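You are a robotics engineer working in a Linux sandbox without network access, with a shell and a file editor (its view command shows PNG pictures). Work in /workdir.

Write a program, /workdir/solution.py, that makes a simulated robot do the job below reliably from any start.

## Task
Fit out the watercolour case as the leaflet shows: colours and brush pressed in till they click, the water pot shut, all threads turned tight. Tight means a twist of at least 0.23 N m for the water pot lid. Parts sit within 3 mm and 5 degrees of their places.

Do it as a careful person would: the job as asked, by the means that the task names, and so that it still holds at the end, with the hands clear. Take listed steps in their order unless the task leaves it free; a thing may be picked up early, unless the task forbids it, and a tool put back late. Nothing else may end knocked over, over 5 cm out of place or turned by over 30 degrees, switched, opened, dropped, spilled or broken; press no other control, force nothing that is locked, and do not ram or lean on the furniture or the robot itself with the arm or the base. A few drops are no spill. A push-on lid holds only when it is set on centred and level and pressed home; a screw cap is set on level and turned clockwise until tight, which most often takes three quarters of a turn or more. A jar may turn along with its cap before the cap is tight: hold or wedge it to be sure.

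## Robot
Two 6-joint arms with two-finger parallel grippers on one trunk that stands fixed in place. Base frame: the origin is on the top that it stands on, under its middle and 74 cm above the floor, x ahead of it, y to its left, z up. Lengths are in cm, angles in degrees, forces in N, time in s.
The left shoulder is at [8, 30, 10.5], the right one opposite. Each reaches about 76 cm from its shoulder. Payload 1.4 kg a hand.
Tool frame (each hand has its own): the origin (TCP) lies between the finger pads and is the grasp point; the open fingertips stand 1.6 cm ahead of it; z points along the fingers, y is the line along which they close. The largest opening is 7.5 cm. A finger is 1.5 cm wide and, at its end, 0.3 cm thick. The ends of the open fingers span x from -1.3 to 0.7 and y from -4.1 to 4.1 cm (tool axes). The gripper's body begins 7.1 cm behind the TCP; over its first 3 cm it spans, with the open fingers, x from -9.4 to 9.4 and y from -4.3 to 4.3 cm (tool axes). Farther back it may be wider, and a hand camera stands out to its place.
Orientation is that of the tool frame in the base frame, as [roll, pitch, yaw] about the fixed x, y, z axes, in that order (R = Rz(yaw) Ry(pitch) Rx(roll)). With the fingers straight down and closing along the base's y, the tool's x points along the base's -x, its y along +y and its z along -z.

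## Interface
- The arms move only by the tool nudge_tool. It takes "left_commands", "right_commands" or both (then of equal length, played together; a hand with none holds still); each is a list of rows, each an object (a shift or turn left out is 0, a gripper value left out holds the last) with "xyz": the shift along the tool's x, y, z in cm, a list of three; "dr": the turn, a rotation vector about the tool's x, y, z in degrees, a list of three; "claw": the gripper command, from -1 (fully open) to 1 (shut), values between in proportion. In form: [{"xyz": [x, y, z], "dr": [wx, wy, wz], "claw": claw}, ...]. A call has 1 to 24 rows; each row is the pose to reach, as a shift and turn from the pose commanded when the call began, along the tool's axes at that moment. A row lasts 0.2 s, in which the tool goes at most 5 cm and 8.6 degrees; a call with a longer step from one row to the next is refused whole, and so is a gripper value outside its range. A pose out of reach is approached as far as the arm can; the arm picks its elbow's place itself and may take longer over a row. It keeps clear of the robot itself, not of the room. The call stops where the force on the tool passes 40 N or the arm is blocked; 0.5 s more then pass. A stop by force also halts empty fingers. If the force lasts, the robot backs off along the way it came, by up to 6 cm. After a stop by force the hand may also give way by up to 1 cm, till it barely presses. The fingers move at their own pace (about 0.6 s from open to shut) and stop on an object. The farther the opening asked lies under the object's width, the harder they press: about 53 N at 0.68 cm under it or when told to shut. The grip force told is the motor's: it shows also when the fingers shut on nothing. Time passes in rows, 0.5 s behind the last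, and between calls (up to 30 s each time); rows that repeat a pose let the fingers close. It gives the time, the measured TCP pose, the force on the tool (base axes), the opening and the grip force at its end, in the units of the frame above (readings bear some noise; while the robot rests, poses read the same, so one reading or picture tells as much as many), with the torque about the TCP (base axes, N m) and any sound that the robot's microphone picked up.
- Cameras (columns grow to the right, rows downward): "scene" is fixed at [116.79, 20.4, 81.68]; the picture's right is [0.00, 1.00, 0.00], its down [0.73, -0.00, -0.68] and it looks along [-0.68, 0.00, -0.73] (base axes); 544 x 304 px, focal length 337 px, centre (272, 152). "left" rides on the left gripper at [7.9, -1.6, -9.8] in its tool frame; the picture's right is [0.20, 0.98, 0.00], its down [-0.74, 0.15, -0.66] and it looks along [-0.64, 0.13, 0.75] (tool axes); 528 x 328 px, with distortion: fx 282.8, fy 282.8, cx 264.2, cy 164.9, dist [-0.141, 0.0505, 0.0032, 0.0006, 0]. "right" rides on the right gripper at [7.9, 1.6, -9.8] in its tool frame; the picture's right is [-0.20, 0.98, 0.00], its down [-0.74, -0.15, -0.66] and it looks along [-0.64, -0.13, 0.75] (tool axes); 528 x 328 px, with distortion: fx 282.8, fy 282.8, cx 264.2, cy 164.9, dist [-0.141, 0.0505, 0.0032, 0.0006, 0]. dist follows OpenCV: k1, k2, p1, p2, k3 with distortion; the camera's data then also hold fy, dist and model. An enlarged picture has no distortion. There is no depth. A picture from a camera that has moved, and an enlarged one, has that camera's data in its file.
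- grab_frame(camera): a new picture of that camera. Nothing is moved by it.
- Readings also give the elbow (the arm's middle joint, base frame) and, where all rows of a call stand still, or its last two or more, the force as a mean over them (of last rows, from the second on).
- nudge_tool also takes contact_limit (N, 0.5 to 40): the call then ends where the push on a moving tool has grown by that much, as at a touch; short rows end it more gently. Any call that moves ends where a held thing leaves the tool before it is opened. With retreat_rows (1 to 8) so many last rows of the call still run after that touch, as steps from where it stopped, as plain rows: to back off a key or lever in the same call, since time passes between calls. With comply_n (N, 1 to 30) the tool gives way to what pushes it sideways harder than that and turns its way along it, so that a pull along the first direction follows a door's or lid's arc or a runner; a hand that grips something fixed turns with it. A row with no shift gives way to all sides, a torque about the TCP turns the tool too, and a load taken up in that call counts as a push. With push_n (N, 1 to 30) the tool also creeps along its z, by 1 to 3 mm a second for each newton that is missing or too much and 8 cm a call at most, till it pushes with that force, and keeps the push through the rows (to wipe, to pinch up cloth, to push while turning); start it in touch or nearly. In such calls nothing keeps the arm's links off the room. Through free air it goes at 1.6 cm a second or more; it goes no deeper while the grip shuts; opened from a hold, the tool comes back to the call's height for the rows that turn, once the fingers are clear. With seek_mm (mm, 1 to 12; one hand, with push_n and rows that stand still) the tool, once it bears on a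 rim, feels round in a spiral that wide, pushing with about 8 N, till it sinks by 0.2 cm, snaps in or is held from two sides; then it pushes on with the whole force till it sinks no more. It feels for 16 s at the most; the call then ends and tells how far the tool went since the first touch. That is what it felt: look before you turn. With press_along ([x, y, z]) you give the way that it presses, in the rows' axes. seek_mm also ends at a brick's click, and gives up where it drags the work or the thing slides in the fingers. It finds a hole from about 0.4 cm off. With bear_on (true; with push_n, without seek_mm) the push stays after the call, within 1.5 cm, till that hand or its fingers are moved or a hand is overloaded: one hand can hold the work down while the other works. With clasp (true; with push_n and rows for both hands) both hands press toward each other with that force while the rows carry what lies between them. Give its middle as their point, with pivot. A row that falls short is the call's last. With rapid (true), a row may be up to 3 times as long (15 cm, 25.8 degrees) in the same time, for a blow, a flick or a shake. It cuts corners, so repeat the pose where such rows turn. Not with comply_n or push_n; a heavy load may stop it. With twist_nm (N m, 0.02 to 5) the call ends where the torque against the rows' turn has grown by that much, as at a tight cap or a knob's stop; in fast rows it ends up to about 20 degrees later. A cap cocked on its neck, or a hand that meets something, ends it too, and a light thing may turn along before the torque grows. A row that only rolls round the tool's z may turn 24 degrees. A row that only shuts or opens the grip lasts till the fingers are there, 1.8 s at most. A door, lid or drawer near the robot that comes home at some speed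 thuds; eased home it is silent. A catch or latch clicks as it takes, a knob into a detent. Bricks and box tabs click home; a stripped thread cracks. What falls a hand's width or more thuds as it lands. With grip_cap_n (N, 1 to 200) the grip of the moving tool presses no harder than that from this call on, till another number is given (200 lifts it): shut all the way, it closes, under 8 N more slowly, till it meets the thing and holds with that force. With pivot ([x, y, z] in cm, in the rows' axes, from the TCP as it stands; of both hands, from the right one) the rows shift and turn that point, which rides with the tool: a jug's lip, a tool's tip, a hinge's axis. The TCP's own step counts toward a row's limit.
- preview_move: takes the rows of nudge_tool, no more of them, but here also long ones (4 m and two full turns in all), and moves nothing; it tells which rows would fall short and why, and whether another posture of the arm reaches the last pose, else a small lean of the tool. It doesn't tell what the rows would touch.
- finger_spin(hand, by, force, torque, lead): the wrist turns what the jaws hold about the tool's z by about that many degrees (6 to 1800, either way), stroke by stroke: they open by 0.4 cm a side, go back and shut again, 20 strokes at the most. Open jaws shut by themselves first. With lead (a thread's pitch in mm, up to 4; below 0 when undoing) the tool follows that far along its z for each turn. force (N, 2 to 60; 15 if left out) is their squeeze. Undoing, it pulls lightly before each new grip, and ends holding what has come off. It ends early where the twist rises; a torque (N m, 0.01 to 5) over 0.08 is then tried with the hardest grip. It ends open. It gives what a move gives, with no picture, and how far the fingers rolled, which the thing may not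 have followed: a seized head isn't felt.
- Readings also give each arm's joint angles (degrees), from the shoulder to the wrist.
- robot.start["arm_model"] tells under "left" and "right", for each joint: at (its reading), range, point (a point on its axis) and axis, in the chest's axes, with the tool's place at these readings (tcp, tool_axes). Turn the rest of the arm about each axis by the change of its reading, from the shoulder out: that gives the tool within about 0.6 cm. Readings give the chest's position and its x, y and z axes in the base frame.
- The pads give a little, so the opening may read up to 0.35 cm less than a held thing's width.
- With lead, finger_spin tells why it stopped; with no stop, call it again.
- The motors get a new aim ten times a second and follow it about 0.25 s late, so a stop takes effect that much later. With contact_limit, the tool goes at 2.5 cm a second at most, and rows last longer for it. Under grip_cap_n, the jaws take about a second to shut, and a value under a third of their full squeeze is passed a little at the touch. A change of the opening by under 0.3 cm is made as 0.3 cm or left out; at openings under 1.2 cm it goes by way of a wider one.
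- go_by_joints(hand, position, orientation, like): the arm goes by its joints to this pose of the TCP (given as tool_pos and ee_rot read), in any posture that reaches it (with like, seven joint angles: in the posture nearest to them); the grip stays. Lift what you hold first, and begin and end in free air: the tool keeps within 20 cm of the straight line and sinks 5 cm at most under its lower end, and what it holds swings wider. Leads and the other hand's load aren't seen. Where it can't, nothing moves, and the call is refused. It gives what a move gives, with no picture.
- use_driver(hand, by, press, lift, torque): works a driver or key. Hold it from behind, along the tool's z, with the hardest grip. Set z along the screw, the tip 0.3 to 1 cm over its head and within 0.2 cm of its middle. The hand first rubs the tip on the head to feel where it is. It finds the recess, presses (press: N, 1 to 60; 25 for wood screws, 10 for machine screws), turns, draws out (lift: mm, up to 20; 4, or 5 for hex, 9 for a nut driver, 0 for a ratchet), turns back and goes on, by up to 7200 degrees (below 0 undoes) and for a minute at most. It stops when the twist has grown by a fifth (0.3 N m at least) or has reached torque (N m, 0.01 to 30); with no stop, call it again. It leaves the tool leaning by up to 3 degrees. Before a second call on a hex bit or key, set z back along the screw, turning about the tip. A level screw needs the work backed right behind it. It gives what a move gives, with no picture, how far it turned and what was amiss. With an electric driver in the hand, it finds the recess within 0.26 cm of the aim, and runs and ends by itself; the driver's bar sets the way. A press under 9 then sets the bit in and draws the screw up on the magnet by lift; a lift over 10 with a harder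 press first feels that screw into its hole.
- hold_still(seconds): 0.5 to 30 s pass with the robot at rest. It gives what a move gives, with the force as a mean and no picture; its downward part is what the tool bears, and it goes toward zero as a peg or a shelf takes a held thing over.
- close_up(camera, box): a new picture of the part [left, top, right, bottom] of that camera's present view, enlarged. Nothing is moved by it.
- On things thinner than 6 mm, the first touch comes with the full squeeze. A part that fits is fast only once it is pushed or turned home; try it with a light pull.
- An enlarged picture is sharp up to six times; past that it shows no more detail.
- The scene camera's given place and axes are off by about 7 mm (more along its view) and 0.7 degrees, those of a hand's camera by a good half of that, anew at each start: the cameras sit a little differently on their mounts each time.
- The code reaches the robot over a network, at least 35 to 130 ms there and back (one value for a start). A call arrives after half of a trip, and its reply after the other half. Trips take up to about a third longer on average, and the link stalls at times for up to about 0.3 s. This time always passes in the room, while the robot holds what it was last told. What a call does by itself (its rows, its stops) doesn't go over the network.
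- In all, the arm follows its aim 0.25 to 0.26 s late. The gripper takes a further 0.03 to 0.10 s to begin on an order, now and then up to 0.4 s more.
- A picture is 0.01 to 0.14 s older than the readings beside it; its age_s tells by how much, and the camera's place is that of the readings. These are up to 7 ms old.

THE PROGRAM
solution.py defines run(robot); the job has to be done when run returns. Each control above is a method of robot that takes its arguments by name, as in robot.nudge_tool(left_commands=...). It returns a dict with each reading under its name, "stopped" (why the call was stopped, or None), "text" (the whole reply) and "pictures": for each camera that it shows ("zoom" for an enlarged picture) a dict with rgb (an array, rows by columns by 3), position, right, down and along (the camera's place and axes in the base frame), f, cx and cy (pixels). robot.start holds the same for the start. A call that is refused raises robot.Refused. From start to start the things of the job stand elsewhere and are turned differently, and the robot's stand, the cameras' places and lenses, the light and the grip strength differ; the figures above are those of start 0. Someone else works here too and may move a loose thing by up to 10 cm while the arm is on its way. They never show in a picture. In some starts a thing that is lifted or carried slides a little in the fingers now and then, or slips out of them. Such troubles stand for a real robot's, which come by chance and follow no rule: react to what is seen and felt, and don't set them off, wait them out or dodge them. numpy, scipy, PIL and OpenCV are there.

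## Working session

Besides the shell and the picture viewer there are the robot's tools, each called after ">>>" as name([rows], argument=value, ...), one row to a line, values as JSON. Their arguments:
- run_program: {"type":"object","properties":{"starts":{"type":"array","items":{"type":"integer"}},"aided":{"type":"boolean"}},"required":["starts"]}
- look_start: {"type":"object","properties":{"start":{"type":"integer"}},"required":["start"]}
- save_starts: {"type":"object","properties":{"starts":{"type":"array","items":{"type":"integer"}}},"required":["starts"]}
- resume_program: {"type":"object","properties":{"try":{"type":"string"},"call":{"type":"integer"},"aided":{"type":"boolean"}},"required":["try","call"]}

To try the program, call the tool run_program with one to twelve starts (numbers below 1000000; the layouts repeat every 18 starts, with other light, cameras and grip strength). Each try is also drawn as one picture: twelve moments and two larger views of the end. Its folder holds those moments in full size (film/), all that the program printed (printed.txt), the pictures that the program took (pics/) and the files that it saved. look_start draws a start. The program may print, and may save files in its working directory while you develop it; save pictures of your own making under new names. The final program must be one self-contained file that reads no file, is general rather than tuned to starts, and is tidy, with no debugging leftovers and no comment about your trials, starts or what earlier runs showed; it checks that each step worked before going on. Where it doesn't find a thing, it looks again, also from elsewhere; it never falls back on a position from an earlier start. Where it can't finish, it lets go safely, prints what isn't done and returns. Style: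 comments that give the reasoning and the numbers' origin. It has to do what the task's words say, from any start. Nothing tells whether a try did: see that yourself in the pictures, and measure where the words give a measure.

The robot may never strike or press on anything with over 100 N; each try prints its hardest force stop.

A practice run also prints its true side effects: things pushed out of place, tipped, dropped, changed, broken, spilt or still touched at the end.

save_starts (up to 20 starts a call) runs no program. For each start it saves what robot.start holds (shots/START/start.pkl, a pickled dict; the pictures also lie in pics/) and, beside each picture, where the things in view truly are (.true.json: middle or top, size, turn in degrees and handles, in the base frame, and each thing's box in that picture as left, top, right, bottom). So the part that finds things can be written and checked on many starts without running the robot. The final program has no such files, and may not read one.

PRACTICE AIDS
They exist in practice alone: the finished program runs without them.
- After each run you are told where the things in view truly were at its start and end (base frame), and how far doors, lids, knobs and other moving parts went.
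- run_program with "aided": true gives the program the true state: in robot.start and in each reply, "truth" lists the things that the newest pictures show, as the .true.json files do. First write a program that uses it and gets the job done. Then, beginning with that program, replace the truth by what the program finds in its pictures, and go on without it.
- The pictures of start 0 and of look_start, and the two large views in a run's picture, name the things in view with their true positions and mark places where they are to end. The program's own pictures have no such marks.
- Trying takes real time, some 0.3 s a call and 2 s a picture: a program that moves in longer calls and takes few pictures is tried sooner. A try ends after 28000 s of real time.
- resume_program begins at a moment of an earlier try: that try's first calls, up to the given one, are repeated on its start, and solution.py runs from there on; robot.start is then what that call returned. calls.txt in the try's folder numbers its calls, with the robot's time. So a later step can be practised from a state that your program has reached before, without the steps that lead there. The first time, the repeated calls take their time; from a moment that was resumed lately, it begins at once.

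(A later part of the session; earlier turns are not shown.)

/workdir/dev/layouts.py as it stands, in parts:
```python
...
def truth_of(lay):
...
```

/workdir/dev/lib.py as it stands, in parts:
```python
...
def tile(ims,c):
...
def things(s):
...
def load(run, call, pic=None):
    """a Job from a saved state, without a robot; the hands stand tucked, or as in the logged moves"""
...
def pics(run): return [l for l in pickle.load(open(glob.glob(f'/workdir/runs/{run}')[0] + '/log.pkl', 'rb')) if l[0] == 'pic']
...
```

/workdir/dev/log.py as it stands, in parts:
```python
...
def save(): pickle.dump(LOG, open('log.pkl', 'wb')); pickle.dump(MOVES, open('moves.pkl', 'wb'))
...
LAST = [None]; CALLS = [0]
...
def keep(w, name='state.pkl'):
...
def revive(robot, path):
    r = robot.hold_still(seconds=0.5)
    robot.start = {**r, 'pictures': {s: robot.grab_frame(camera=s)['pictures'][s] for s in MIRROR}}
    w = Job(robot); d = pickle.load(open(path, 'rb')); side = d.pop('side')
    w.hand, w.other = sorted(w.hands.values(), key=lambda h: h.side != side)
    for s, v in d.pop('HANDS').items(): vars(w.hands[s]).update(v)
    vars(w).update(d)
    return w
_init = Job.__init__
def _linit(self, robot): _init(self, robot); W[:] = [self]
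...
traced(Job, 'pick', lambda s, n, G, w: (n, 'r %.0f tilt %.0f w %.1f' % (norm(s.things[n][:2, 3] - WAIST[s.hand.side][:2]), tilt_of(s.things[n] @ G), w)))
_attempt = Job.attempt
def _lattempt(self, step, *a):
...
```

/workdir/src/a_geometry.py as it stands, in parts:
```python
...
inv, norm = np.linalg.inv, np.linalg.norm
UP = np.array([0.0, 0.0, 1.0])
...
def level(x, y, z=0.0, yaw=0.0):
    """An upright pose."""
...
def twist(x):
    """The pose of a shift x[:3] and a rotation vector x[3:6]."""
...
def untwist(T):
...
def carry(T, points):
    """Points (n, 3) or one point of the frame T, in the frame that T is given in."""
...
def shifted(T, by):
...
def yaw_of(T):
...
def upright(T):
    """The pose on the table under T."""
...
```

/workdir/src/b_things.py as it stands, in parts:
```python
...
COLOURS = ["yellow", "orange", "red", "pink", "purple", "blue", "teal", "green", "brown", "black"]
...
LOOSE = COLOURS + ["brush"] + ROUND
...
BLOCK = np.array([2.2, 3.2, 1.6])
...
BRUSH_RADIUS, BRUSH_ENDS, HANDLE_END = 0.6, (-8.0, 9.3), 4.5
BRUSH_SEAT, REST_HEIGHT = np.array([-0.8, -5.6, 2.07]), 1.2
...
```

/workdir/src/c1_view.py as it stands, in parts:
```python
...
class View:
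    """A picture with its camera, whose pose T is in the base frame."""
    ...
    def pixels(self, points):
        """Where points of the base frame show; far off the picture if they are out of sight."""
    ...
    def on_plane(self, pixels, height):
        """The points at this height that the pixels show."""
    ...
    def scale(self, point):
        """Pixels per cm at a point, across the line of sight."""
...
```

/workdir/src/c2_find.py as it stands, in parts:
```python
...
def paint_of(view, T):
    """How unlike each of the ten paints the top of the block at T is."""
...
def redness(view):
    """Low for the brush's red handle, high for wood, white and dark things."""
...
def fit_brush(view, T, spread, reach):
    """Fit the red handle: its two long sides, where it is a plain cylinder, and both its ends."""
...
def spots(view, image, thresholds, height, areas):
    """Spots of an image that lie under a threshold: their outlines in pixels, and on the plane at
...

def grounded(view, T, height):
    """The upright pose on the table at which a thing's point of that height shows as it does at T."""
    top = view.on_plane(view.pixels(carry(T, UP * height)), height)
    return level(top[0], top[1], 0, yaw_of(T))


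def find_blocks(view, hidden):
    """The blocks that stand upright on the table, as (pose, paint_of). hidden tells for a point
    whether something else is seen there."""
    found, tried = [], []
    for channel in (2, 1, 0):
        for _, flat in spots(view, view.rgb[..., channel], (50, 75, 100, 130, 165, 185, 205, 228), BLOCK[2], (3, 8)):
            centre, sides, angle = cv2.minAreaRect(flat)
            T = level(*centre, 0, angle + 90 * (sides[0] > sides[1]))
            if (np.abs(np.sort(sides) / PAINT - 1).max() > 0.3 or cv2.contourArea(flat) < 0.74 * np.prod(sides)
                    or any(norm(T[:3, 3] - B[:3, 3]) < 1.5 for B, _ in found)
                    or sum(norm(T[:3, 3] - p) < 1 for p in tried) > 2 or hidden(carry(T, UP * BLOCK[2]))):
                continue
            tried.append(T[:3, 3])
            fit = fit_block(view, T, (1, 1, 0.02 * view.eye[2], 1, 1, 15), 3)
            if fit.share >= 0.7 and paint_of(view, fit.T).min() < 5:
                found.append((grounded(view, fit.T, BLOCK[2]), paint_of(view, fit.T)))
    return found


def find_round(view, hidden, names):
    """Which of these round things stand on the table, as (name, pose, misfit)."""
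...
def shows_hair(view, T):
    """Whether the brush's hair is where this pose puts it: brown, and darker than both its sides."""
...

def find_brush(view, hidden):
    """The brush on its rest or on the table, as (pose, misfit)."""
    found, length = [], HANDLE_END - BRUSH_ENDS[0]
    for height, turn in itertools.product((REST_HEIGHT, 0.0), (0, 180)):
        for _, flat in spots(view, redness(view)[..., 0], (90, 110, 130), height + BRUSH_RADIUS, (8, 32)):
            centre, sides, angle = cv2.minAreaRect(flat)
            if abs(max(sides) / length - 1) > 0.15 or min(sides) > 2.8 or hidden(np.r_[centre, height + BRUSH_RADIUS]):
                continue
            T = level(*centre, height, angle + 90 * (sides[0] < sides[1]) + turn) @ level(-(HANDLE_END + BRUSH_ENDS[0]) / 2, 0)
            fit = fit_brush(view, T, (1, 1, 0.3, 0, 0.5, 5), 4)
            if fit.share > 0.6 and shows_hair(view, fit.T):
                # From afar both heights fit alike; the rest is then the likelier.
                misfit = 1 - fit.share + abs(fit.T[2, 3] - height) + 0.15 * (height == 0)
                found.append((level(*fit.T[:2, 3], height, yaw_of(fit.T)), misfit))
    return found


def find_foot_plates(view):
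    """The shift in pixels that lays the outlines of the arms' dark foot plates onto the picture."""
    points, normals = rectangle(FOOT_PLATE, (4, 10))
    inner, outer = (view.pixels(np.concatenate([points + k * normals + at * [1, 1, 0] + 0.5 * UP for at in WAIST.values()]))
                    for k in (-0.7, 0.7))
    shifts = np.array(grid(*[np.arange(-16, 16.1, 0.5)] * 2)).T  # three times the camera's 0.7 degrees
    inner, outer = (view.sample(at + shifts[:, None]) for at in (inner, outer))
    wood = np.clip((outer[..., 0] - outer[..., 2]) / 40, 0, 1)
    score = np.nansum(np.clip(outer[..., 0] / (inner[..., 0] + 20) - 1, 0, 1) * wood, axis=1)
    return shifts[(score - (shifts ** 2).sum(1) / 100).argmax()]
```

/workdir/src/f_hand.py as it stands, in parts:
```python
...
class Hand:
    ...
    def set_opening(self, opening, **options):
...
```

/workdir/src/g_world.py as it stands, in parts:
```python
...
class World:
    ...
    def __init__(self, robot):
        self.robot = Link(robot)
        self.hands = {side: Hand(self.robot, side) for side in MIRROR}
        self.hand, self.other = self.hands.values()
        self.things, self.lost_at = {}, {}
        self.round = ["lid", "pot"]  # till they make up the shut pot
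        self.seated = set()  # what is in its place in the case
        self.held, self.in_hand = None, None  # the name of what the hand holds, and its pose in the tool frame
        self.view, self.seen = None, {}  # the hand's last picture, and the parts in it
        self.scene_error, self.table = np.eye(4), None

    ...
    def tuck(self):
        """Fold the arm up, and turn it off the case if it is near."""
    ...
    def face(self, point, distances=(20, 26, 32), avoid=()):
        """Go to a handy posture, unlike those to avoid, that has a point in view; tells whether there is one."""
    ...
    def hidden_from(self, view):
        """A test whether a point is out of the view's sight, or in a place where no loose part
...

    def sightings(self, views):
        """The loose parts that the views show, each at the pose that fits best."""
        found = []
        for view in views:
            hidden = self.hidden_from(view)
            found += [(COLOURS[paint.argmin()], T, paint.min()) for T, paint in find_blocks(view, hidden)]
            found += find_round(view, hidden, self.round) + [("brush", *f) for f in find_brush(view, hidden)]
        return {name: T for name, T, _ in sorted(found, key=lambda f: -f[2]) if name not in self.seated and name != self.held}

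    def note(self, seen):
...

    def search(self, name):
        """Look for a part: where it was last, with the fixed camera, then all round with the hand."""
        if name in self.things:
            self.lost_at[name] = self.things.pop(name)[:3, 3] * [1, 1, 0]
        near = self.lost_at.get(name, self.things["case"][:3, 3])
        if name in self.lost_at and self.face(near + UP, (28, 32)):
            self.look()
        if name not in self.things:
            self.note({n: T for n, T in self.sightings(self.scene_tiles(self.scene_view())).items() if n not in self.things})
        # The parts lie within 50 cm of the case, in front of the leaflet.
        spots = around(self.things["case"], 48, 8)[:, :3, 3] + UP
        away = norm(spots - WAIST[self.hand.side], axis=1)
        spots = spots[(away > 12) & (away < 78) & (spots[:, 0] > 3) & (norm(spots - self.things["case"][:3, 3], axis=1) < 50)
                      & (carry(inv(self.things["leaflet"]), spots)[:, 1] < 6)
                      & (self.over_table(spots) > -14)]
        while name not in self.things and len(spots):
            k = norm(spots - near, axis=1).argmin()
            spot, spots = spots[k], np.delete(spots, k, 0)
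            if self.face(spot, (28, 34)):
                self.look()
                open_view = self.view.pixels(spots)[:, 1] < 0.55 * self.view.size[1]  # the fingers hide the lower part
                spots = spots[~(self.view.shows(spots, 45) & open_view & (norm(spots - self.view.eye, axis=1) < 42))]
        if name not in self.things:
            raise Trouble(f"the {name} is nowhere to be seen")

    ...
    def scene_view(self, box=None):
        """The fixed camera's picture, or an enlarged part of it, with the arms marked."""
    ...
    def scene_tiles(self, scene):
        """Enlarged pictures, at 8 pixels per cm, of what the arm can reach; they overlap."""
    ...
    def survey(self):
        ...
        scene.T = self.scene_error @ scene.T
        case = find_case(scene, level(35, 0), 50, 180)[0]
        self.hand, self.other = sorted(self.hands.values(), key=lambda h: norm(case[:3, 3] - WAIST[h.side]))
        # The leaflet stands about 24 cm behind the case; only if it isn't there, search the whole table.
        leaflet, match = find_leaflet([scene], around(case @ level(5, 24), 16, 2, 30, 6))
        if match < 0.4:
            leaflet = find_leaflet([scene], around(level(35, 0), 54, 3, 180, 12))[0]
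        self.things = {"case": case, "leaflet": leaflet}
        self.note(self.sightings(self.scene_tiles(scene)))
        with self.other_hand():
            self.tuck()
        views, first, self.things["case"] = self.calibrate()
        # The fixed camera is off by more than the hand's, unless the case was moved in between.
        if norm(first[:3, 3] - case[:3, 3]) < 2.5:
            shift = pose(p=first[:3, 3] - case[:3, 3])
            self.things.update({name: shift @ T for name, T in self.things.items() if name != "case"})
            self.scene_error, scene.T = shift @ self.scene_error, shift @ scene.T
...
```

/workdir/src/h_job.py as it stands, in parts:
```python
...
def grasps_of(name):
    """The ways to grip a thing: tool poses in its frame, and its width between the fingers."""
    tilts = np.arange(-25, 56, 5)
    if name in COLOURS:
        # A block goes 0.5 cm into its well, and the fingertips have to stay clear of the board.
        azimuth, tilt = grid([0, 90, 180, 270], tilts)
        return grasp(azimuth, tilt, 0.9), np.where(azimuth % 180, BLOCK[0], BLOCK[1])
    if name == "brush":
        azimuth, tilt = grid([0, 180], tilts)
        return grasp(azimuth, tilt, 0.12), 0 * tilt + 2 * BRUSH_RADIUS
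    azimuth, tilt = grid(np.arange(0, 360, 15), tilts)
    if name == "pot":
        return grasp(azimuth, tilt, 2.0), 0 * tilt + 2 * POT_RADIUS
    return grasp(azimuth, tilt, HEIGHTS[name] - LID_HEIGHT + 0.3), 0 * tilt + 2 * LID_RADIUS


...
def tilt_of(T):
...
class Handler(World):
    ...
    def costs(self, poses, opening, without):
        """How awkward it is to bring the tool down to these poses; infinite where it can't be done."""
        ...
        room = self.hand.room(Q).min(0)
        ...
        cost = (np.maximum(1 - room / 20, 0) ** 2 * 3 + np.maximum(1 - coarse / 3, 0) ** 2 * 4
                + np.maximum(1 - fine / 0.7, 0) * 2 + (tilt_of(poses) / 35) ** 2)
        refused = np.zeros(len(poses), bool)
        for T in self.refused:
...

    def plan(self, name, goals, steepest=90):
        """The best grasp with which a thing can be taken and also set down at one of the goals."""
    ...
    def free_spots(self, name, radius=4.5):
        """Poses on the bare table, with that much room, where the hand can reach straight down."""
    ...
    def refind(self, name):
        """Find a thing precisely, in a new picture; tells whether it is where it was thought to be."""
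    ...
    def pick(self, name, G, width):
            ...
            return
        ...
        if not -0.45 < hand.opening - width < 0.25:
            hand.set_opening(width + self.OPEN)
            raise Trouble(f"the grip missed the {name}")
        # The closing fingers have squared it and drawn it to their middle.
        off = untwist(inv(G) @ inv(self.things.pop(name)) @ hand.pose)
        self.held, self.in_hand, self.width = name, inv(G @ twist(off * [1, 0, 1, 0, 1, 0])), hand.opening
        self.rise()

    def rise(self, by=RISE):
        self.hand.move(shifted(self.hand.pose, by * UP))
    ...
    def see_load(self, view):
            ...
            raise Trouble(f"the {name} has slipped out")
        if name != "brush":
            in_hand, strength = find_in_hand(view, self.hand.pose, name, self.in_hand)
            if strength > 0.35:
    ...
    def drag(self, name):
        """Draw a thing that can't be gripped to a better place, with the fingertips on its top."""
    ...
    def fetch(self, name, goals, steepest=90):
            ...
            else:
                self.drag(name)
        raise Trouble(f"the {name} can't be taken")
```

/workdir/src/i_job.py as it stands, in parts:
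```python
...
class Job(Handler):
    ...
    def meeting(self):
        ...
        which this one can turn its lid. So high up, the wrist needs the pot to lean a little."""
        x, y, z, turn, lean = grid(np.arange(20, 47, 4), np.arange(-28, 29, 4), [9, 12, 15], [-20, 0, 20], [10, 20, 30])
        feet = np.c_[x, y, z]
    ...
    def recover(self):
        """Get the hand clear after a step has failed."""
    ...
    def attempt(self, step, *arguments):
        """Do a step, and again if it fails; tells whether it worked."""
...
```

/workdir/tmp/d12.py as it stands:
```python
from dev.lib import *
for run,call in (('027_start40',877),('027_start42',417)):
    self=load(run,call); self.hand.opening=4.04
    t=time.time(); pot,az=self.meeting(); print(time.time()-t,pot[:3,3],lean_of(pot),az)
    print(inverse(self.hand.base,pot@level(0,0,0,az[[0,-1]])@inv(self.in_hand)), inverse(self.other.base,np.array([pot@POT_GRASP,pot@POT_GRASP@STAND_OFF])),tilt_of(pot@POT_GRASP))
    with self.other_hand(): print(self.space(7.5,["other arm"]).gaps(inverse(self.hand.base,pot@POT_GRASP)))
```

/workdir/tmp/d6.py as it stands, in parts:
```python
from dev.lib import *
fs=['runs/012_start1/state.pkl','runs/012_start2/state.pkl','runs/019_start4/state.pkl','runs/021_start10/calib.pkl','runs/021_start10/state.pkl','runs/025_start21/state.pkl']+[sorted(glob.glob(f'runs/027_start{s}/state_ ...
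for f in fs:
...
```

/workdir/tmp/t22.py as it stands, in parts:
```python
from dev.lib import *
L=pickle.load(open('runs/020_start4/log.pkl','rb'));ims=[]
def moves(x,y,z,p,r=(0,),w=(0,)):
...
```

```bash
cd /workdir && cat > tmp/edit5.py <<'E'
from dev.ed import *
f='h_job'
sub(f,"""                + np.maximum(1 - fine / 0.7, 0) * 2 + (tilt_of(poses) / 35) ** 2)""","""                + np.maximum(1 - fine / 0.7, 0) * 2 + (tilt_of(poses) / 35) ** 2
                + np.maximum(Q[0, :, 2] / 20 - 6, 0) ** 2)  # an elbow folded past 120 degrees brings the hand near the body""")
E
./py tmp/edit5.py; ./py tmp/d12.py; cat dev/e15.py; cat tmp/t30.py
```

```text
0.36970043182373047 [ 20. -12.  15.] 29.999999999999993 [-160 -170 -180 -190 -200 -210 -220 -230 -240 -250 -260 -270]
[[ 65.46 -33.73 115.6   69.18   6.05 -44.38]
 [ 36.64 -33.   115.23  69.27  -8.03  40.4 ]] [[-64.19  -1.86 133.02 -27.45  27.2   23.36]
 [-52.5  -24.19 143.95 -14.14  38.52  26.88]] 77.640118824345
[[13.08]
 [ 8.28]]
0.3699948787689209 [ 20. -12.  15.] 29.999999999999993 [-160 -170 -180 -190 -200 -210 -220 -230 -240 -250 -260 -270]
[[ 67.34 -33.37 115.37  69.5    6.83 -42.66]
 [ 38.48 -33.25 115.31  69.52  -7.15  42.02]] [[-62.26  -2.83 133.62 -26.97  28.5   23.6 ]
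 [-49.92 -24.87 143.98 -13.09  40.42  27.44]] 77.640118824345
[[11.12]
 [ 8.28]]
def run(robot):
    w = revive(robot, '/workdir/runs/027_start41/state_0032.pkl'); h = w.hand; h.grip = 1; print(h.opening)
    up = np.array([0, -12, 0, 0, 0, 0]); A = np.array([13.51, 31.4, 82.89, 23.43, 14.2, 105.42]) + up; B = np.array([1.95, 63.31, 37.73, 35.07, -3.4, 87.14]) + up
    ims = []
    def blk():
        r = w.robot.grab_frame(camera='left'); ims.append(w.robot.grab_frame(camera='scene')['pictures']['scene']['rgb'])
        return [np.array(t['centre']) - h.pose[:3, 3] for t in r['truth'] if 'block' in t['name'] and t['centre'][2] > 5]
    def check(tag):
        print(h.reply['text'].splitlines()[0:2], h.reply['t'])
        a = blk(); w.robot.hold_still(seconds=0.5); print(tag, a, blk())
    S = w.space(); h.follow(S.route(h.q, A, 2)); check('start')
    for pace in (1, 0.5, 0.25):
        for goal in (B, A):
            h.follow(S.dense([h.q, goal]), pace); check(pace)
    cv2.imwrite('seq.png', np.vstack([np.hstack(ims[2:4]), np.hstack(ims[4:6])])[..., ::-1])
from dev.pics import *
import itertools
ims=[];n=[0,0,0]
def views():
    yield from run_views('runs/01*');yield from run_views('runs/02[01]*',hand=False);yield from shot_views()
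    for r,s in (('021',10),('020',4),('019',4)):
        for i,l in enumerate([l for l in pickle.load(open(glob.glob(f'runs/{r}*/log.pkl')[0],'rb')) if l[0]=='pic']):
            if r!='021' or i<9: yield f'{r}:{i}',View(l[1]),truth_of(LAYOUTS[s]),4
for tag,view,P,tol in views():
    B=P['brush'];F=[f for f in find_brush(view,lambda p:False) if norm(f[0][:2,3]-B[:2,3])<9]
    vis=view.shows(carry(B,[[-8,0,0],[9,0,0]]),3).all()
    bad=any(abs(wrap(yaw_of(T)-yaw_of(B)))>20 for T,_ in F)
    n[0]+=bool(F) and not bad;n[1]+=bad;n[2]+=(not F) and vis and view.scale(B[:3,3])>6
    if bad or (not F and vis and view.scale(B[:3,3])>6):
        c=view.pixels(carry(B,[0,0,.6])).astype(int);r=int(view.scale(B[:3,3])*13)
        im=cv2.resize(np.pad(view.rgb,((400,400),(400,400),(0,0)))[c[1]+400-r:c[1]+400+r,c[0]+400-r:c[0]+400+r],(260,260)).astype(np.uint8)
        cv2.putText(im,('FLIP ' if bad else '')+tag[-22:],(2,12),0,.4,(255,0,255));ims.append(im)
print(n);wr(tile(ims[:28],7))
```

```bash
cd /workdir && sed -i 's/grid(np.arange(20, 47, 4), np.arange(-28, 29, 4), \[9, 12, 15\]/grid(np.arange(24, 47, 4), np.arange(-28, 29, 4), [9, 12, 15]/' src/i_job.py && cat tmp/show.py; cat > tmp/b1.py <<'E'
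from dev.lib import *
ims=[]
for run in ('027_start40','027_start42','020_start4','021_start10'):
  try: P=[l for l in pics(run) if l[4]=='brush']
  except Exception as e: print(run,e); continue
  print(run,len(P))
  for l in P[:5]:
    im=l[1]['rgb'].copy(); cv2.putText(im,f'{run} {l[8] if len(l)>8 else ""}',(2,12),0,.4,(255,0,255)); ims.append(im)
wr(tile(ims[:12],3))
E
./py tmp/b1.py
```

```text
from dev.lib import *
# usage: show.py run tag [first last]   (run like 027_start41)
L=[l for l in pickle.load(open(glob.glob(f'runs/{sys.argv[1]}*/log.pkl')[0],'rb')) if l[0]=='pic' and sys.argv[2] in l[4]]
a,b=(int(x) for x in sys.argv[3:5]) if len(sys.argv)>3 else (0,12)
ims=[]
for k,l in enumerate(L[a:b]):
    im=l[1]['rgb'].copy(); cv2.putText(im,'%d t%.0f'%(a+k,l[9]),(4,16),0,0.6,(255,0,0),2); ims.append(im)
print(len(L));wr(tile(ims,3))
027_start40 4
027_start42 1
020_start4 0
021_start10 7
```

View /workdir/tmp/a.png

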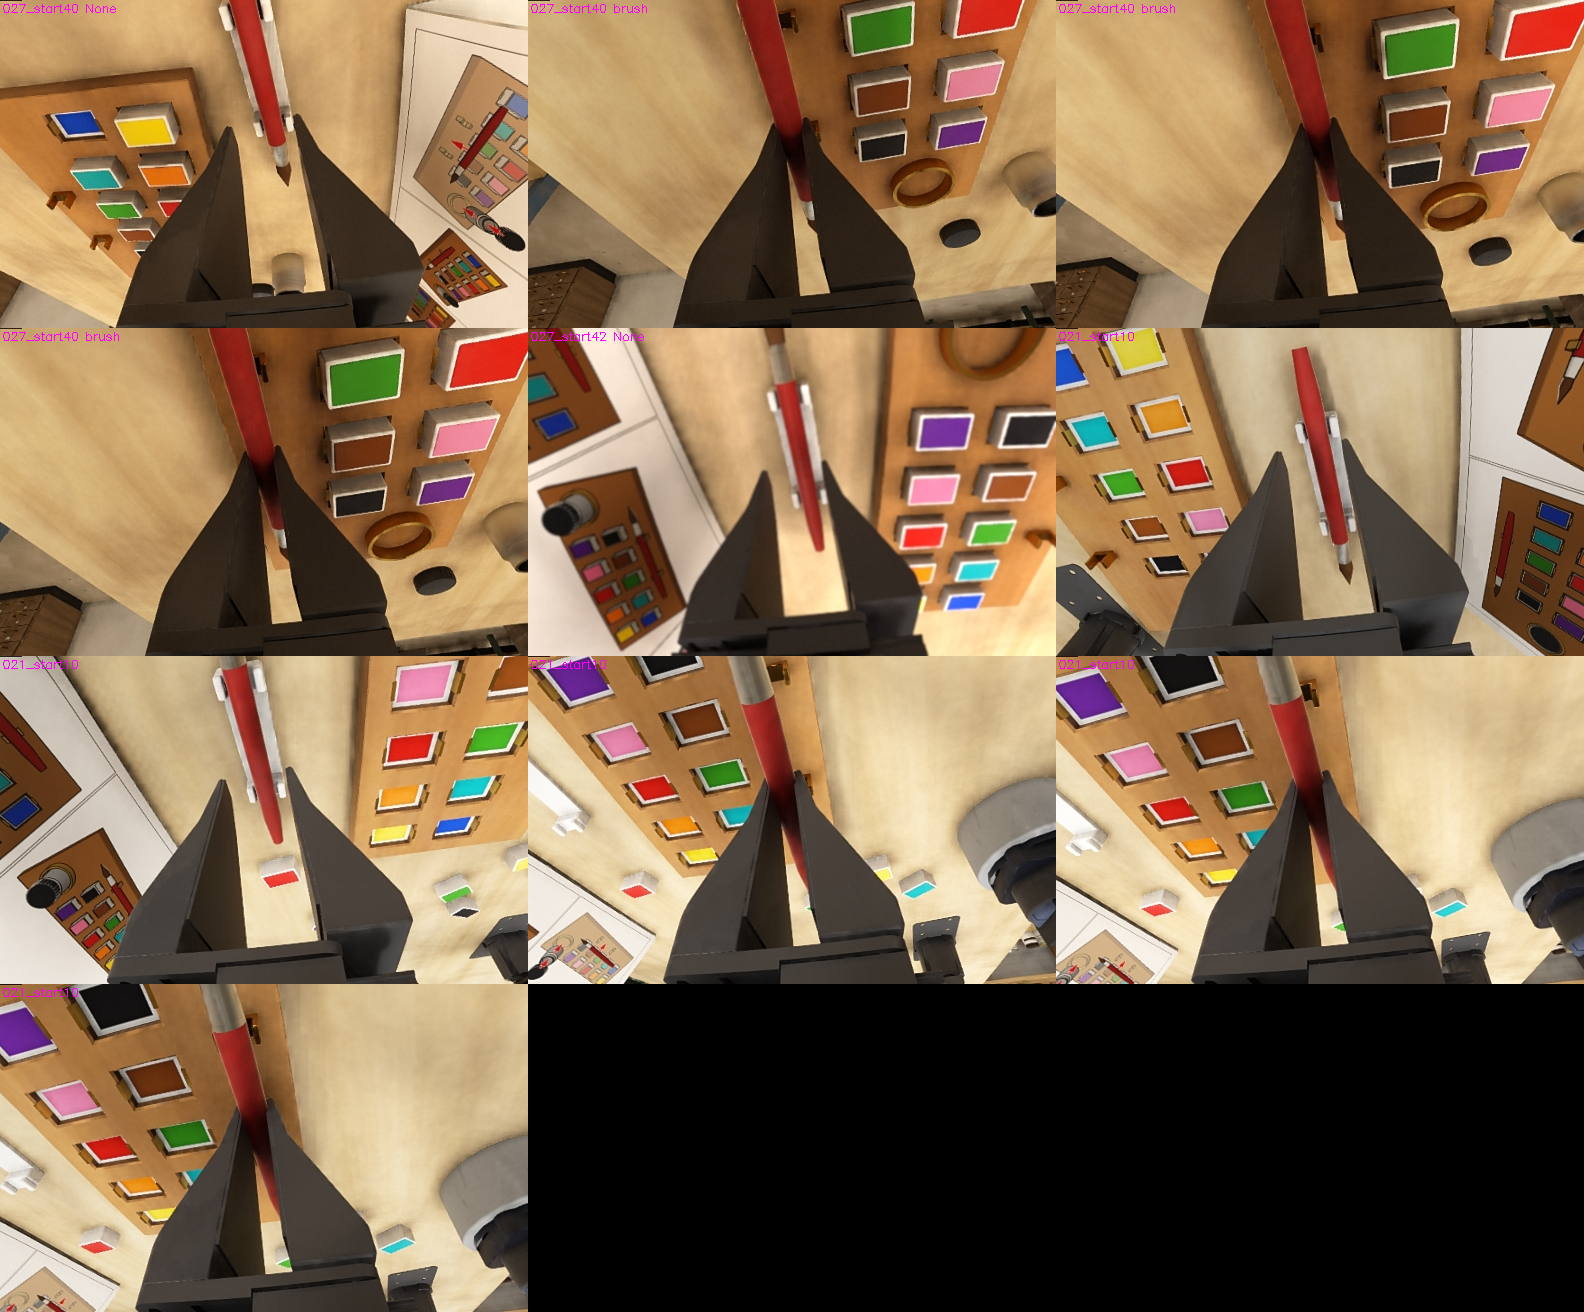

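```bash
cd /workdir && cat > tmp/b2.py <<'E'
from dev.lib import *
P=[l for l in pics('027_start40') if l[4]=='brush' and l[8]]
for l in P:
    v=View(l[1]); T=l[2]@l[6]
    for d in ([0]*6,[.6,0,0,0,0,0],[-.8,0,0,0,0,0],[0,0,0,0,8,0],[.3,0,.2,0,-8,0]):
        T0=T@twist(d); f=fit_brush(v,T0,(0.7,0.05,0.15,0,6,0.7),20)
        print(d,untwist(inv(T)@f.T),'%.2f'%f.share,''.join('#' if a else '.' for a in f.agree),np.sqrt(np.diag(f.covariance)))
    print([ (t['name'],t['centre']) for t in l[10] if 'brush' in t['name']], carry(T,[.65,0,.6]))
P=pics('021_start10'); print([len(l) for l in P][:3])
for l in P:
    if l[4]=='brush' and l[3]<1.5 and l[6] is not None:
      v=View(l[1]); T=l[2]@l[6]
      for d in ([0]*6,[.6,0,0,0,0,0],[-.8,0,0,0,0,0],[0,0,0,0,8,0],[.3,0,.2,0,-8,0]):
        T0=T@twist(d); f=fit_brush(v,T0,(0.7,0.05,0.15,0,6,0.7),20)
        print(d,untwist(inv(T)@f.T),'%.2f'%f.share,''.join('#' if a else '.' for a in f.agree),np.sqrt(np.diag(f.covariance)))
E
./py tmp/b2.py; grep -n -i "brush" runs/027_start40/*.txt | head; ls runs/027_start40
```

```text
[0, 0, 0, 0, 0, 0] [-0.15 -0.05 -0.08  0.   -1.58  0.63] 0.50 ########.#...#..########...............### [0.25 0.02 0.1  0.   1.92 0.37]
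[0.6, 0, 0, 0, 0, 0] [-0.08 -0.06 -0.11  0.   -1.19  0.58] 0.50 ########.#...#..########...............### [0.25 0.02 0.1  0.   1.9  0.36]
[-0.8, 0, 0, 0, 0, 0] [-0.24 -0.05 -0.05  0.   -2.16  0.7 ] 0.55 ##########...#..#########..............### [0.26 0.02 0.1  0.   1.97 0.37]
[0, 0, 0, 0, 8, 0] [-0.03 -0.06 -0.1   0.02 -0.36  0.35] 0.55 ##########...#..#########..............### [0.3  0.02 0.09 0.   2.1  0.4 ]
[0.3, 0, 0.2, 0, -8, 0] [-0.38 -0.05 -0.01 -0.06 -3.28  0.83] 0.52 ##########...#...########..............### [0.22 0.02 0.11 0.   2.04 0.42]
[('travel brush', [39.7, -48.7, 6.5])] [ 40.01 -48.89   6.57]
[0, 0, 0, 0, 0, 0] [-0.12 -0.04 -0.09  0.   -1.46  0.72] 0.52 ########.#...###########................## [0.26 0.02 0.11 0.   2.12 0.43]
[0.6, 0, 0, 0, 0, 0] [ 0.01 -0.04 -0.09  0.    0.09  0.41] 0.55 ##########...#.##########...............## [0.3  0.03 0.12 0.   2.57 0.49]
[-0.8, 0, 0, 0, 0, 0] [-0.2  -0.04 -0.08  0.   -2.3   0.89] 0.52 ########.#...###########................## [0.25 0.02 0.11 0.   1.93 0.39]
[0, 0, 0, 0, 8, 0] [ 0.13 -0.03 -0.04  0.01  2.23  0.13] 0.36 ##########...#.#.......#................## [0.39 0.03 0.11 0.   2.85 0.54]
[0.3, 0, 0.2, 0, -8, 0] [-0.31 -0.02 -0.01 -0.06 -2.42  0.87] 0.52 ##########...###.#######................## [0.22 0.02 0.12 0.   2.26 0.47]
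[('travel brush', [40.0, -48.6, 4.1])] [ 40.14 -48.88   4.17]
[0, 0, 0, 0, 0, 0] [-0.09 -0.03 -0.08  0.   -0.96  0.65] 0.52 ########.#...#####.######...............## [0.27 0.02 0.11 0.   2.3  0.47]
[0.6, 0, 0, 0, 0, 0] [ 0.03 -0.04 -0.08  0.    0.32  0.39] 0.57 ##########...############...............## [0.3  0.02 0.12 0.   2.57 0.49]
[-0.8, 0, 0, 0, 0, 0] [-0.26 -0.04 -0.01  0.   -1.55  0.6 ] 0.50 ########.#....####.#####...............### [0.3  0.03 0.12 0.   2.75 0.51]
[0, 0, 0, 0, 8, 0] [ 0.12 -0.03 -0.05  0.01  2.05  0.15] 0.45 ##########...###..#.##.#................## [0.37 0.03 0.11 0.   2.75 0.53]
[0.3, 0, 0.2, 0, -8, 0] [-0.34 -0.04 -0.03 -0.07 -3.2   0.94] 0.55 ###########...##.########...............## [0.22 0.02 0.12 0.   2.05 0.42]
[('travel brush', [39.9, -48.5, 4.0])] [ 40.07 -48.83   4.08]
[8, 8, 8]
[0, 0, 0, 0, 0, 0] [-0.04  0.01 -0.06 -0.    0.59  0.27] 0.36 ...............#..##....#.######.....##### [0.15 0.03 0.12 0.   2.88 0.58]
[0.6, 0, 0, 0, 0, 0] [ 0.01  0.01 -0.03 -0.   -0.23  0.12] 0.36 ...............#...#....########.....##### [0.18 0.03 0.13 0.   3.5  0.6 ]
[-0.8, 0, 0, 0, 0, 0] [-0.8   0.   -0.05 -0.   -0.04  0.24] 0.26 ................#..##...########.......... [0.7  0.03 0.12 0.   3.1  0.6 ]
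[0, 0, 0, 0, 8, 0] [-0.13  0.   -0.05  0.04  2.5   0.64] 0.40 ..............###..#...##.######.....##### [0.13 0.03 0.12 0.   2.74 0.57]
[0.3, 0, 0.2, 0, -8, 0] [ 0.34  0.    0.16  0.01 -5.13 -0.08] 0.38 ..........######.###..#..#...........##### [0.21 0.03 0.13 0.   3.16 0.55]
[0, 0, 0, 0, 0, 0] [-0.04 -0.   -0.07  0.    0.38  0.32] 0.38 ................#.##...##.######.....##### [0.13 0.03 0.12 0.   2.46 0.57]
[0.6, 0, 0, 0, 0, 0] [ 0.01  0.   -0.05 -0.   -0.42  0.2 ] 0.43 ................####...#########.....##### [0.15 0.03 0.12 0.   2.71 0.59]
[-0.8, 0, 0, 0, 0, 0] [-0.79 -0.   -0.06  0.   -0.11  0.26] 0.29 ................##.##...########.......... [0.7  0.03 0.12 0.   2.79 0.6 ]
[0, 0, 0, 0, 8, 0] [-0.12 -0.   -0.07  0.05  2.    0.68] 0.40 ................#.###..##.######.....##### [0.11 0.03 0.12 0.   2.42 0.56]
[0.3, 0, 0.2, 0, -8, 0] [ 0.35  0.01  0.16  0.   -5.31 -0.06] 0.38 .........#######.###...#.#...........####. [0.2  0.03 0.12 0.   2.97 0.54]
[0, 0, 0, 0, 0, 0] [-0.02 -0.   -0.06  0.    0.19  0.28] 0.45 ................#####.###.######.....##### [0.13 0.03 0.12 0.   2.52 0.58]
[0.6, 0, 0, 0, 0, 0] [ 0.03  0.   -0.05 -0.   -0.73  0.19] 0.45 ................#####..#########.....##### [0.15 0.03 0.12 0.   2.75 0.59]
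[-0.8, 0, 0, 0, 0, 0] [-0.79  0.   -0.04 -0.   -0.75  0.25] 0.33 ...............#######..###.####.......... [0.7  0.03 0.13 0.   3.05 0.61]
[0, 0, 0, 0, 8, 0] [-0.1  -0.01 -0.06  0.04  1.68  0.63] 0.43 ................#####..##.######.....##### [0.12 0.03 0.12 0.   2.47 0.58]
[0.3, 0, 0.2, 0, -8, 0] [ 0.36  0.01  0.16  0.   -5.33 -0.02] 0.45 .........###########..####...........####. [0.21 0.03 0.13 0.   3.13 0.56]
[0, 0, 0, 0, 0, 0] [-0.   -0.01 -0.05  0.    0.36  0.11] 0.45 ..............#.#####..##.######.....##### [0.12 0.03 0.12 0.   2.45 0.53]
[0.6, 0, 0, 0, 0, 0] [ 0.1   0.02 -0.02 -0.   -1.55  0.19] 0.40 ...........##..######.####...........##### [0.18 0.03 0.13 0.   3.19 0.58]
[-0.8, 0, 0, 0, 0, 0] [-0.8  -0.01 -0.05  0.   -0.02  0.12] 0.36 ...............#######..########.......... [0.7  0.03 0.12 0.   2.6  0.55]
[0, 0, 0, 0, 8, 0] [-0.1  -0.   -0.05  0.04  2.43  0.54] 0.43 ................#####..##.######.....##### [0.13 0.03 0.12 0.   2.72 0.59]
[0.3, 0, 0.2, 0, -8, 0] [ 0.44  0.    0.19  0.01 -6.19 -0.08] 0.40 .........########.##..##......#......####. [0.19 0.03 0.12 0.   2.92 0.57]
runs/027_start40/printed.txt:42:== 732 829 click_in brush
runs/027_start40/printed.txt:43:  . 732 829 pick ('brush', 'r 38 tilt 5 w 1.2')
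calls.txt
film
film.png
log.pkl
moves.pkl
pics
printed.txt
solution.py
state.pkl
state_0000.pkl
state_0038.pkl
state_0074.pkl
state_0111.pkl
state_0149.pkl
state_0190.pkl
state_0221.pkl
state_0248.pkl
state_0277.pkl
state_0315.pkl
state_0407.pkl
state_0732.pkl
state_0760.pkl
state_0779.pkl
state_0877.pkl
state_0881.pkl
```

```bash
cd /workdir && cat > tmp/s2.py <<'E'
from dev.lib import *
R=[]
for run,lay,call in (('027_start40',4,38),('027_start42',6,None),('027_start41',5,32)):
    w=load(run,call); P0=truth_of(LAYOUTS[lay]); off=[2.15,0] if lay==5 else [0,0]
    for i,l in enumerate(pics(run)):
        if not l[5] or 'leaflet' not in l[5]: continue
        w.things=l[5]; v=View(l[1]); hid=w.hidden_from(v)
        for T,paint in find_blocks(v,hid):
            n=COLOURS[paint.argmin()]
            if n==l[8] or n in l[7]: continue
            d=norm(T[:2,3]-off-P0[n][:2,3]); dt=min([norm(T[:2,3]-off-t['centre'][:2]) for t in l[10] or [] if 'block' in t['name']]+[99])
            R.append((run,i,n,d,dt,paint.min(),np.sort(paint)[1],v.scale(T[:3,3]),np.degrees(np.arccos((v.eye-T[:3,3])[2]/norm(v.eye-T[:3,3])))))
pickle.dump(R,open('tmp/s2.pkl','wb'))
good=[r for r in R if r[3]<3]; print(len(R),len(good))
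for c in COLOURS:
    g=np.array([r[5] for r in good if r[2]==c]); print(c,len(g),np.percentile(g,[10,50,90,100]) if len(g) else '')
for r in R:
    if r[3]>=3: print(r[:3],np.round(r[3:],1))
E
time ./py tmp/s2.py
```

```text
253 229
yellow 20 [0.1  0.41 1.51 2.91]
orange 7 [0.06 0.24 0.52 0.6 ]
red 13 [0.12 0.26 0.6  1.  ]
pink 17 [0.02 0.44 0.68 1.16]
purple 11 [0.14 0.26 1.18 1.65]
blue 29 [0.08 0.39 1.97 2.28]
teal 33 [0.09 0.55 1.73 2.46]
green 26 [0.09 0.27 1.02 1.89]
brown 47 [0.03 0.16 0.39 1.11]
black 26 [0.13 1.86 3.93 4.89]
('027_start40', 63, 'blue') [ 3.2  0.6  3.2  3.4  8.8 45.3]
('027_start42', 7, 'pink') [50.8  0.5  1.3  2.4  5.6 62.7]
('027_start42', 13, 'yellow') [17.8  0.8  1.7  2.2  5.1 65.6]
('027_start42', 13, 'pink') [47.1  2.1  2.4  8.9  7.2 53.6]
('027_start42', 24, 'red') [ 5.8  0.4  0.   4.3 15.4 32.9]
('027_start42', 25, 'red') [ 8.1  0.4  0.   4.3 15.4 32.7]
('027_start42', 26, 'red') [ 8.2  0.4  0.1  4.  15.6 31. ]
('027_start42', 36, 'black') [ 3.2  0.5  0.1 24.2 15.4 32.6]
('027_start41', 5, 'pink') [18.5  3.1  2.4 10.8  7.8 59.4]
('027_start41', 70, 'yellow') [33.1  0.3  1.4  1.9  9.2 43.8]
('027_start41', 85, 'pink') [17.8  1.2  2.3  2.5  9.4 71.2]
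('027_start41', 92, 'brown') [31.3  0.4  0.1  3.8 17.6 38. ]
('027_start41', 118, 'pink') [ 6.8  0.6  0.   6.  23.  14.3]
('027_start41', 122, 'blue') [ 4.5  0.6  0.1  5.2 15.9 48.6]
('027_start41', 123, 'blue') [ 4.7  0.6  0.   5.  18.3 42.5]
('027_start41', 125, 'blue') [ 4.4  1.3  0.4  5.6  9.5 46.6]
('027_start41', 126, 'blue') [ 5.   0.7  0.1  4.8 19.1 41.7]
('027_start41', 128, 'blue') [ 7.9  2.1  3.1  3.3  6.8 67.9]
('027_start41', 129, 'blue') [ 7.3  1.2  1.4  3.4  5.  59.4]
('027_start41', 134, 'blue') [ 5.9  0.6  1.4  4.3  7.5 61.2]
('027_start41', 137, 'blue') [ 5.4  1.3  0.2  5.4 13.4 40.1]
('027_start41', 138, 'blue') [ 5.2  1.4  0.6  4.4 12.  64.4]
('027_start41', 139, 'blue') [ 5.9  0.6  0.5  4.4 13.4 63.5]
('027_start41', 139, 'pink') [ 6.8  0.5  0.2  7.1 14.8 65.2]
real	0m17.621s
user	0m17.992s
sys	0m1.363s
```

```bash
cd /workdir && cat > tmp/edit6.py <<'E'
from dev.ed import *
f='c2_find'
sub(f,'''    """The blocks that stand upright on the table, as (pose, paint_of). hidden tells for a point
    whether something else is seen there."""''','''    """The blocks that stand upright on the table, as (name, pose, misfit). hidden tells for a point
    whether something else is seen there."""''')
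sub(f,"for B, _ in found)","for _, B, _ in found)")
sub(f,'''            if fit.share >= 0.7 and paint_of(view, fit.T).min() < 5:
                found.append((grounded(view, fit.T, BLOCK[2]), paint_of(view, fit.T)))
''','''            paint = paint_of(view, fit.T)
            best, second = np.sort(paint)[:2]
            if fit.share >= 0.7 and best < 5:
                found.append((COLOURS[paint.argmin()], grounded(view, fit.T, BLOCK[2]), 0.3 * best + max(2.5 + best - second, 0)))
''')
cut(f,"def find_brush","def find_foot_plates",'''def find_brush(view, hidden, height):
    """The brush, if it lies this high, as (name, pose, misfit)."""
    found, length = [], HANDLE_END - BRUSH_ENDS[0]
    for _, flat in spots(view, redness(view)[..., 0], (90, 110, 130), height + BRUSH_RADIUS, (8, 32)):
        centre, sides, angle = cv2.minAreaRect(flat)
        if abs(max(sides) / length - 1) > 0.18 or min(sides) > 2.8 or hidden(np.r_[centre, height + BRUSH_RADIUS]):
            continue
        for turn in (0, 180):
            T = level(*centre, height, angle + 90 * (sides[0] < sides[1]) + turn) @ level(-(HANDLE_END + BRUSH_ENDS[0]) / 2, 0)
            fit = fit_brush(view, T, (1, 1, 0.5, 0, 0.5, 5), 4)
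            if fit.share > 0.6 and shows_hair(view, fit.T):
                found.append(("brush", shifted(grounded(view, fit.T, height + BRUSH_RADIUS, BRUSH_RADIUS), height * UP), 1 - fit.share))
    return found


''')
sub(f,"shifted(grounded(view, fit.T, height + BRUSH_RADIUS, BRUSH_RADIUS), height * UP)","grounded(view, fit.T, BRUSH_RADIUS, height)")
cut(f,"def grounded","def find_blocks",'''def grounded(view, T, height, ground=0.0):
    """The upright pose on the ground at which a thing's point of that height shows as it does at T."""
    top = view.on_plane(view.pixels(carry(T, UP * height)), ground + height)
    return level(top[0], top[1], ground, yaw_of(T))


''')
f='g_world'
sub(f,'''        self.things, self.lost_at = {}, {}
''','''        self.things, self.doubts, self.lost_at = {}, {}, {}
        self.brush_height = REST_HEIGHT  # till it has been taken off its rest
''')
cut(f,"    def sightings","    def search",'''    def note(self, views):
        """Note the loose parts that the views show; gives their names."""
        found, seen = [], set()
        for view in views:
            hidden = self.hidden_from(view)
            for name, T, misfit in (find_blocks(view, hidden) + find_round(view, hidden, self.round)
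                                    + find_brush(view, hidden, self.brush_height)):
                # Mistakes come with few pixels to the cm, from afar or aslant: 1 at 20 cm, 3 at 45.
                sight = view.eye - T[:3, 3]
                found.append((misfit + 10 * norm(sight) / sight[2] / view.scale(T[:3, 3]), name, T))
        for doubt, name, T in sorted(found, key=lambda f: f[0]):
            # A sighting replaces what was known of that part and of that spot, unless it is much the poorer.
            old = [n for n in LOOSE if n in self.things and (n == name or norm(self.things[n][:2, 3] - T[:2, 3]) < 2.1)]
            if name != self.held and not {name, *old} & (seen | self.seated) and all(doubt < self.doubts[n] + 0.7 for n in old):
                for other in old:
                    del self.things[other]
                self.things[name], self.doubts[name] = T, doubt
                seen.add(name)
        if "brush" in seen and self.brush_height:
            self.things["rest"] = upright(self.things["brush"])
        return seen

    def look(self):
        """Take a picture with the hand, and note the parts in it."""
        self.view = self.hand.look()
        self.seen = self.note([self.view])

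''')
sub(f,"self.note({n: T for n, T in self.sightings(self.scene_tiles(self.scene_view())).items() if n not in self.things})","self.note(self.scene_tiles(self.scene_view()))")
sub(f,"self.note(self.sightings(self.scene_tiles(scene)))","self.note(self.scene_tiles(scene))")
sub(f,"""        for view in views:
            self.note(self.sightings([view]))
""","""        self.note(views)
""")
sub(f,"self.view, self.seen = None, {}","self.view, self.seen = None, set()")
f='h_job'
sub(f,'''            hand.set_opening(width + self.OPEN)
            raise''','''            hand.set_opening(width + self.OPEN)
            if name == "brush":  # one picture hardly tells whether it lies on its rest or on the table
                self.brush_height = self.things[name][2, 3] = REST_HEIGHT - self.brush_height
            raise''')
sub(f,'''        self.rise()

    def rise''','''        if name == "brush":
            self.brush_height = 0.0
        self.rise()

    def rise''')
sub(f,'''        if name != "brush":
            in_hand, strength''','''        if name == "brush":
            # The end of its red handle, the last five points of the outline, shows how far it has slid.
            fit = fit_brush(view, self.hand.pose @ self.in_hand, (0.7, 0.05, 0.1, 0, 3, 0.7), 30)
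            if fit.share > 0.3 and fit.agree[-5:].sum() >= 2:
                self.in_hand = inv(self.hand.pose) @ fit.T
        else:
            in_hand, strength''')
sub(f,'''            else:
                self.drag(name)
''','''            elif name != "brush":
                self.drag(name)
            elif self.face(self.things[name][:3, 3]) and self.refind(name):
                break
''')
sub('dev/log.py',"_attempt = Job.attempt","""_see_load = Job.see_load
def _lsee(self, view):
    a = self.in_hand; _see_load(self, view); d = untwist(self.in_hand @ inv(a)); d[:3] = self.in_hand[:3, 3] - a[:3, 3]
    if norm(d[:3]) > 0.15 or norm(d[3:]) > 2.5: print('  . slid', CALLS[0], self.held, d)
Job.see_load = _lsee
_attempt = Job.attempt""")
sub('dev/log.py',"    vars(w).update(d)\n    return w","    vars(w).update(d)\n    for n in LOOSE: w.doubts.setdefault(n, 2)\n    return w")
E
./py tmp/edit6.py
cat > dev/e16.py <<'E'
def run(robot):
    w = Job(robot)
    def tr(tag):
        print(tag, [(t['name'][-5:], t['centre'], t.get('tilt')) for t in LAST[0] if ('block' in t['name'] or 'lid' in t['name']) and t['centre'][0] > 50])
    try:
        w.attempt(w.survey); w.robot.grab_frame(camera='scene'); tr('start')
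        print({n: T[:2, 3] for n, T in w.things.items()})
        _f = Hand.follow
        def f(self, way, pace=1.0, press=0.0, **k):
            if press: print('   before', carry(self.pose, [0, 0, 1.45]), 'tilt %.0f' % tilt_of(self.pose), self.q)
            r = _f(self, way, pace, press, **k)
            if press: print('   after', carry(self.pose, [0, 0, 1.45]), r)
            return r
        Hand.follow = f
        for name in ('pink', 'blue', 'lid'):
            TAG[0] = name
            for _ in range(3):
                try:
                    if name not in w.things: w.search(name)
                    if w.plan(name, w.free_spots(name)): break
                    print(name, w.things[name][:2, 3]); w.drag(name); print(name, w.things[name][:2, 3]); w.robot.grab_frame(camera='scene'); tr(name)
                except Trouble as t: print(t); w.recover()
        w.tuck()
    finally: keep(w); save()
E
./mk dev/log.py dev/e16.py
```

```text
(no output)
```

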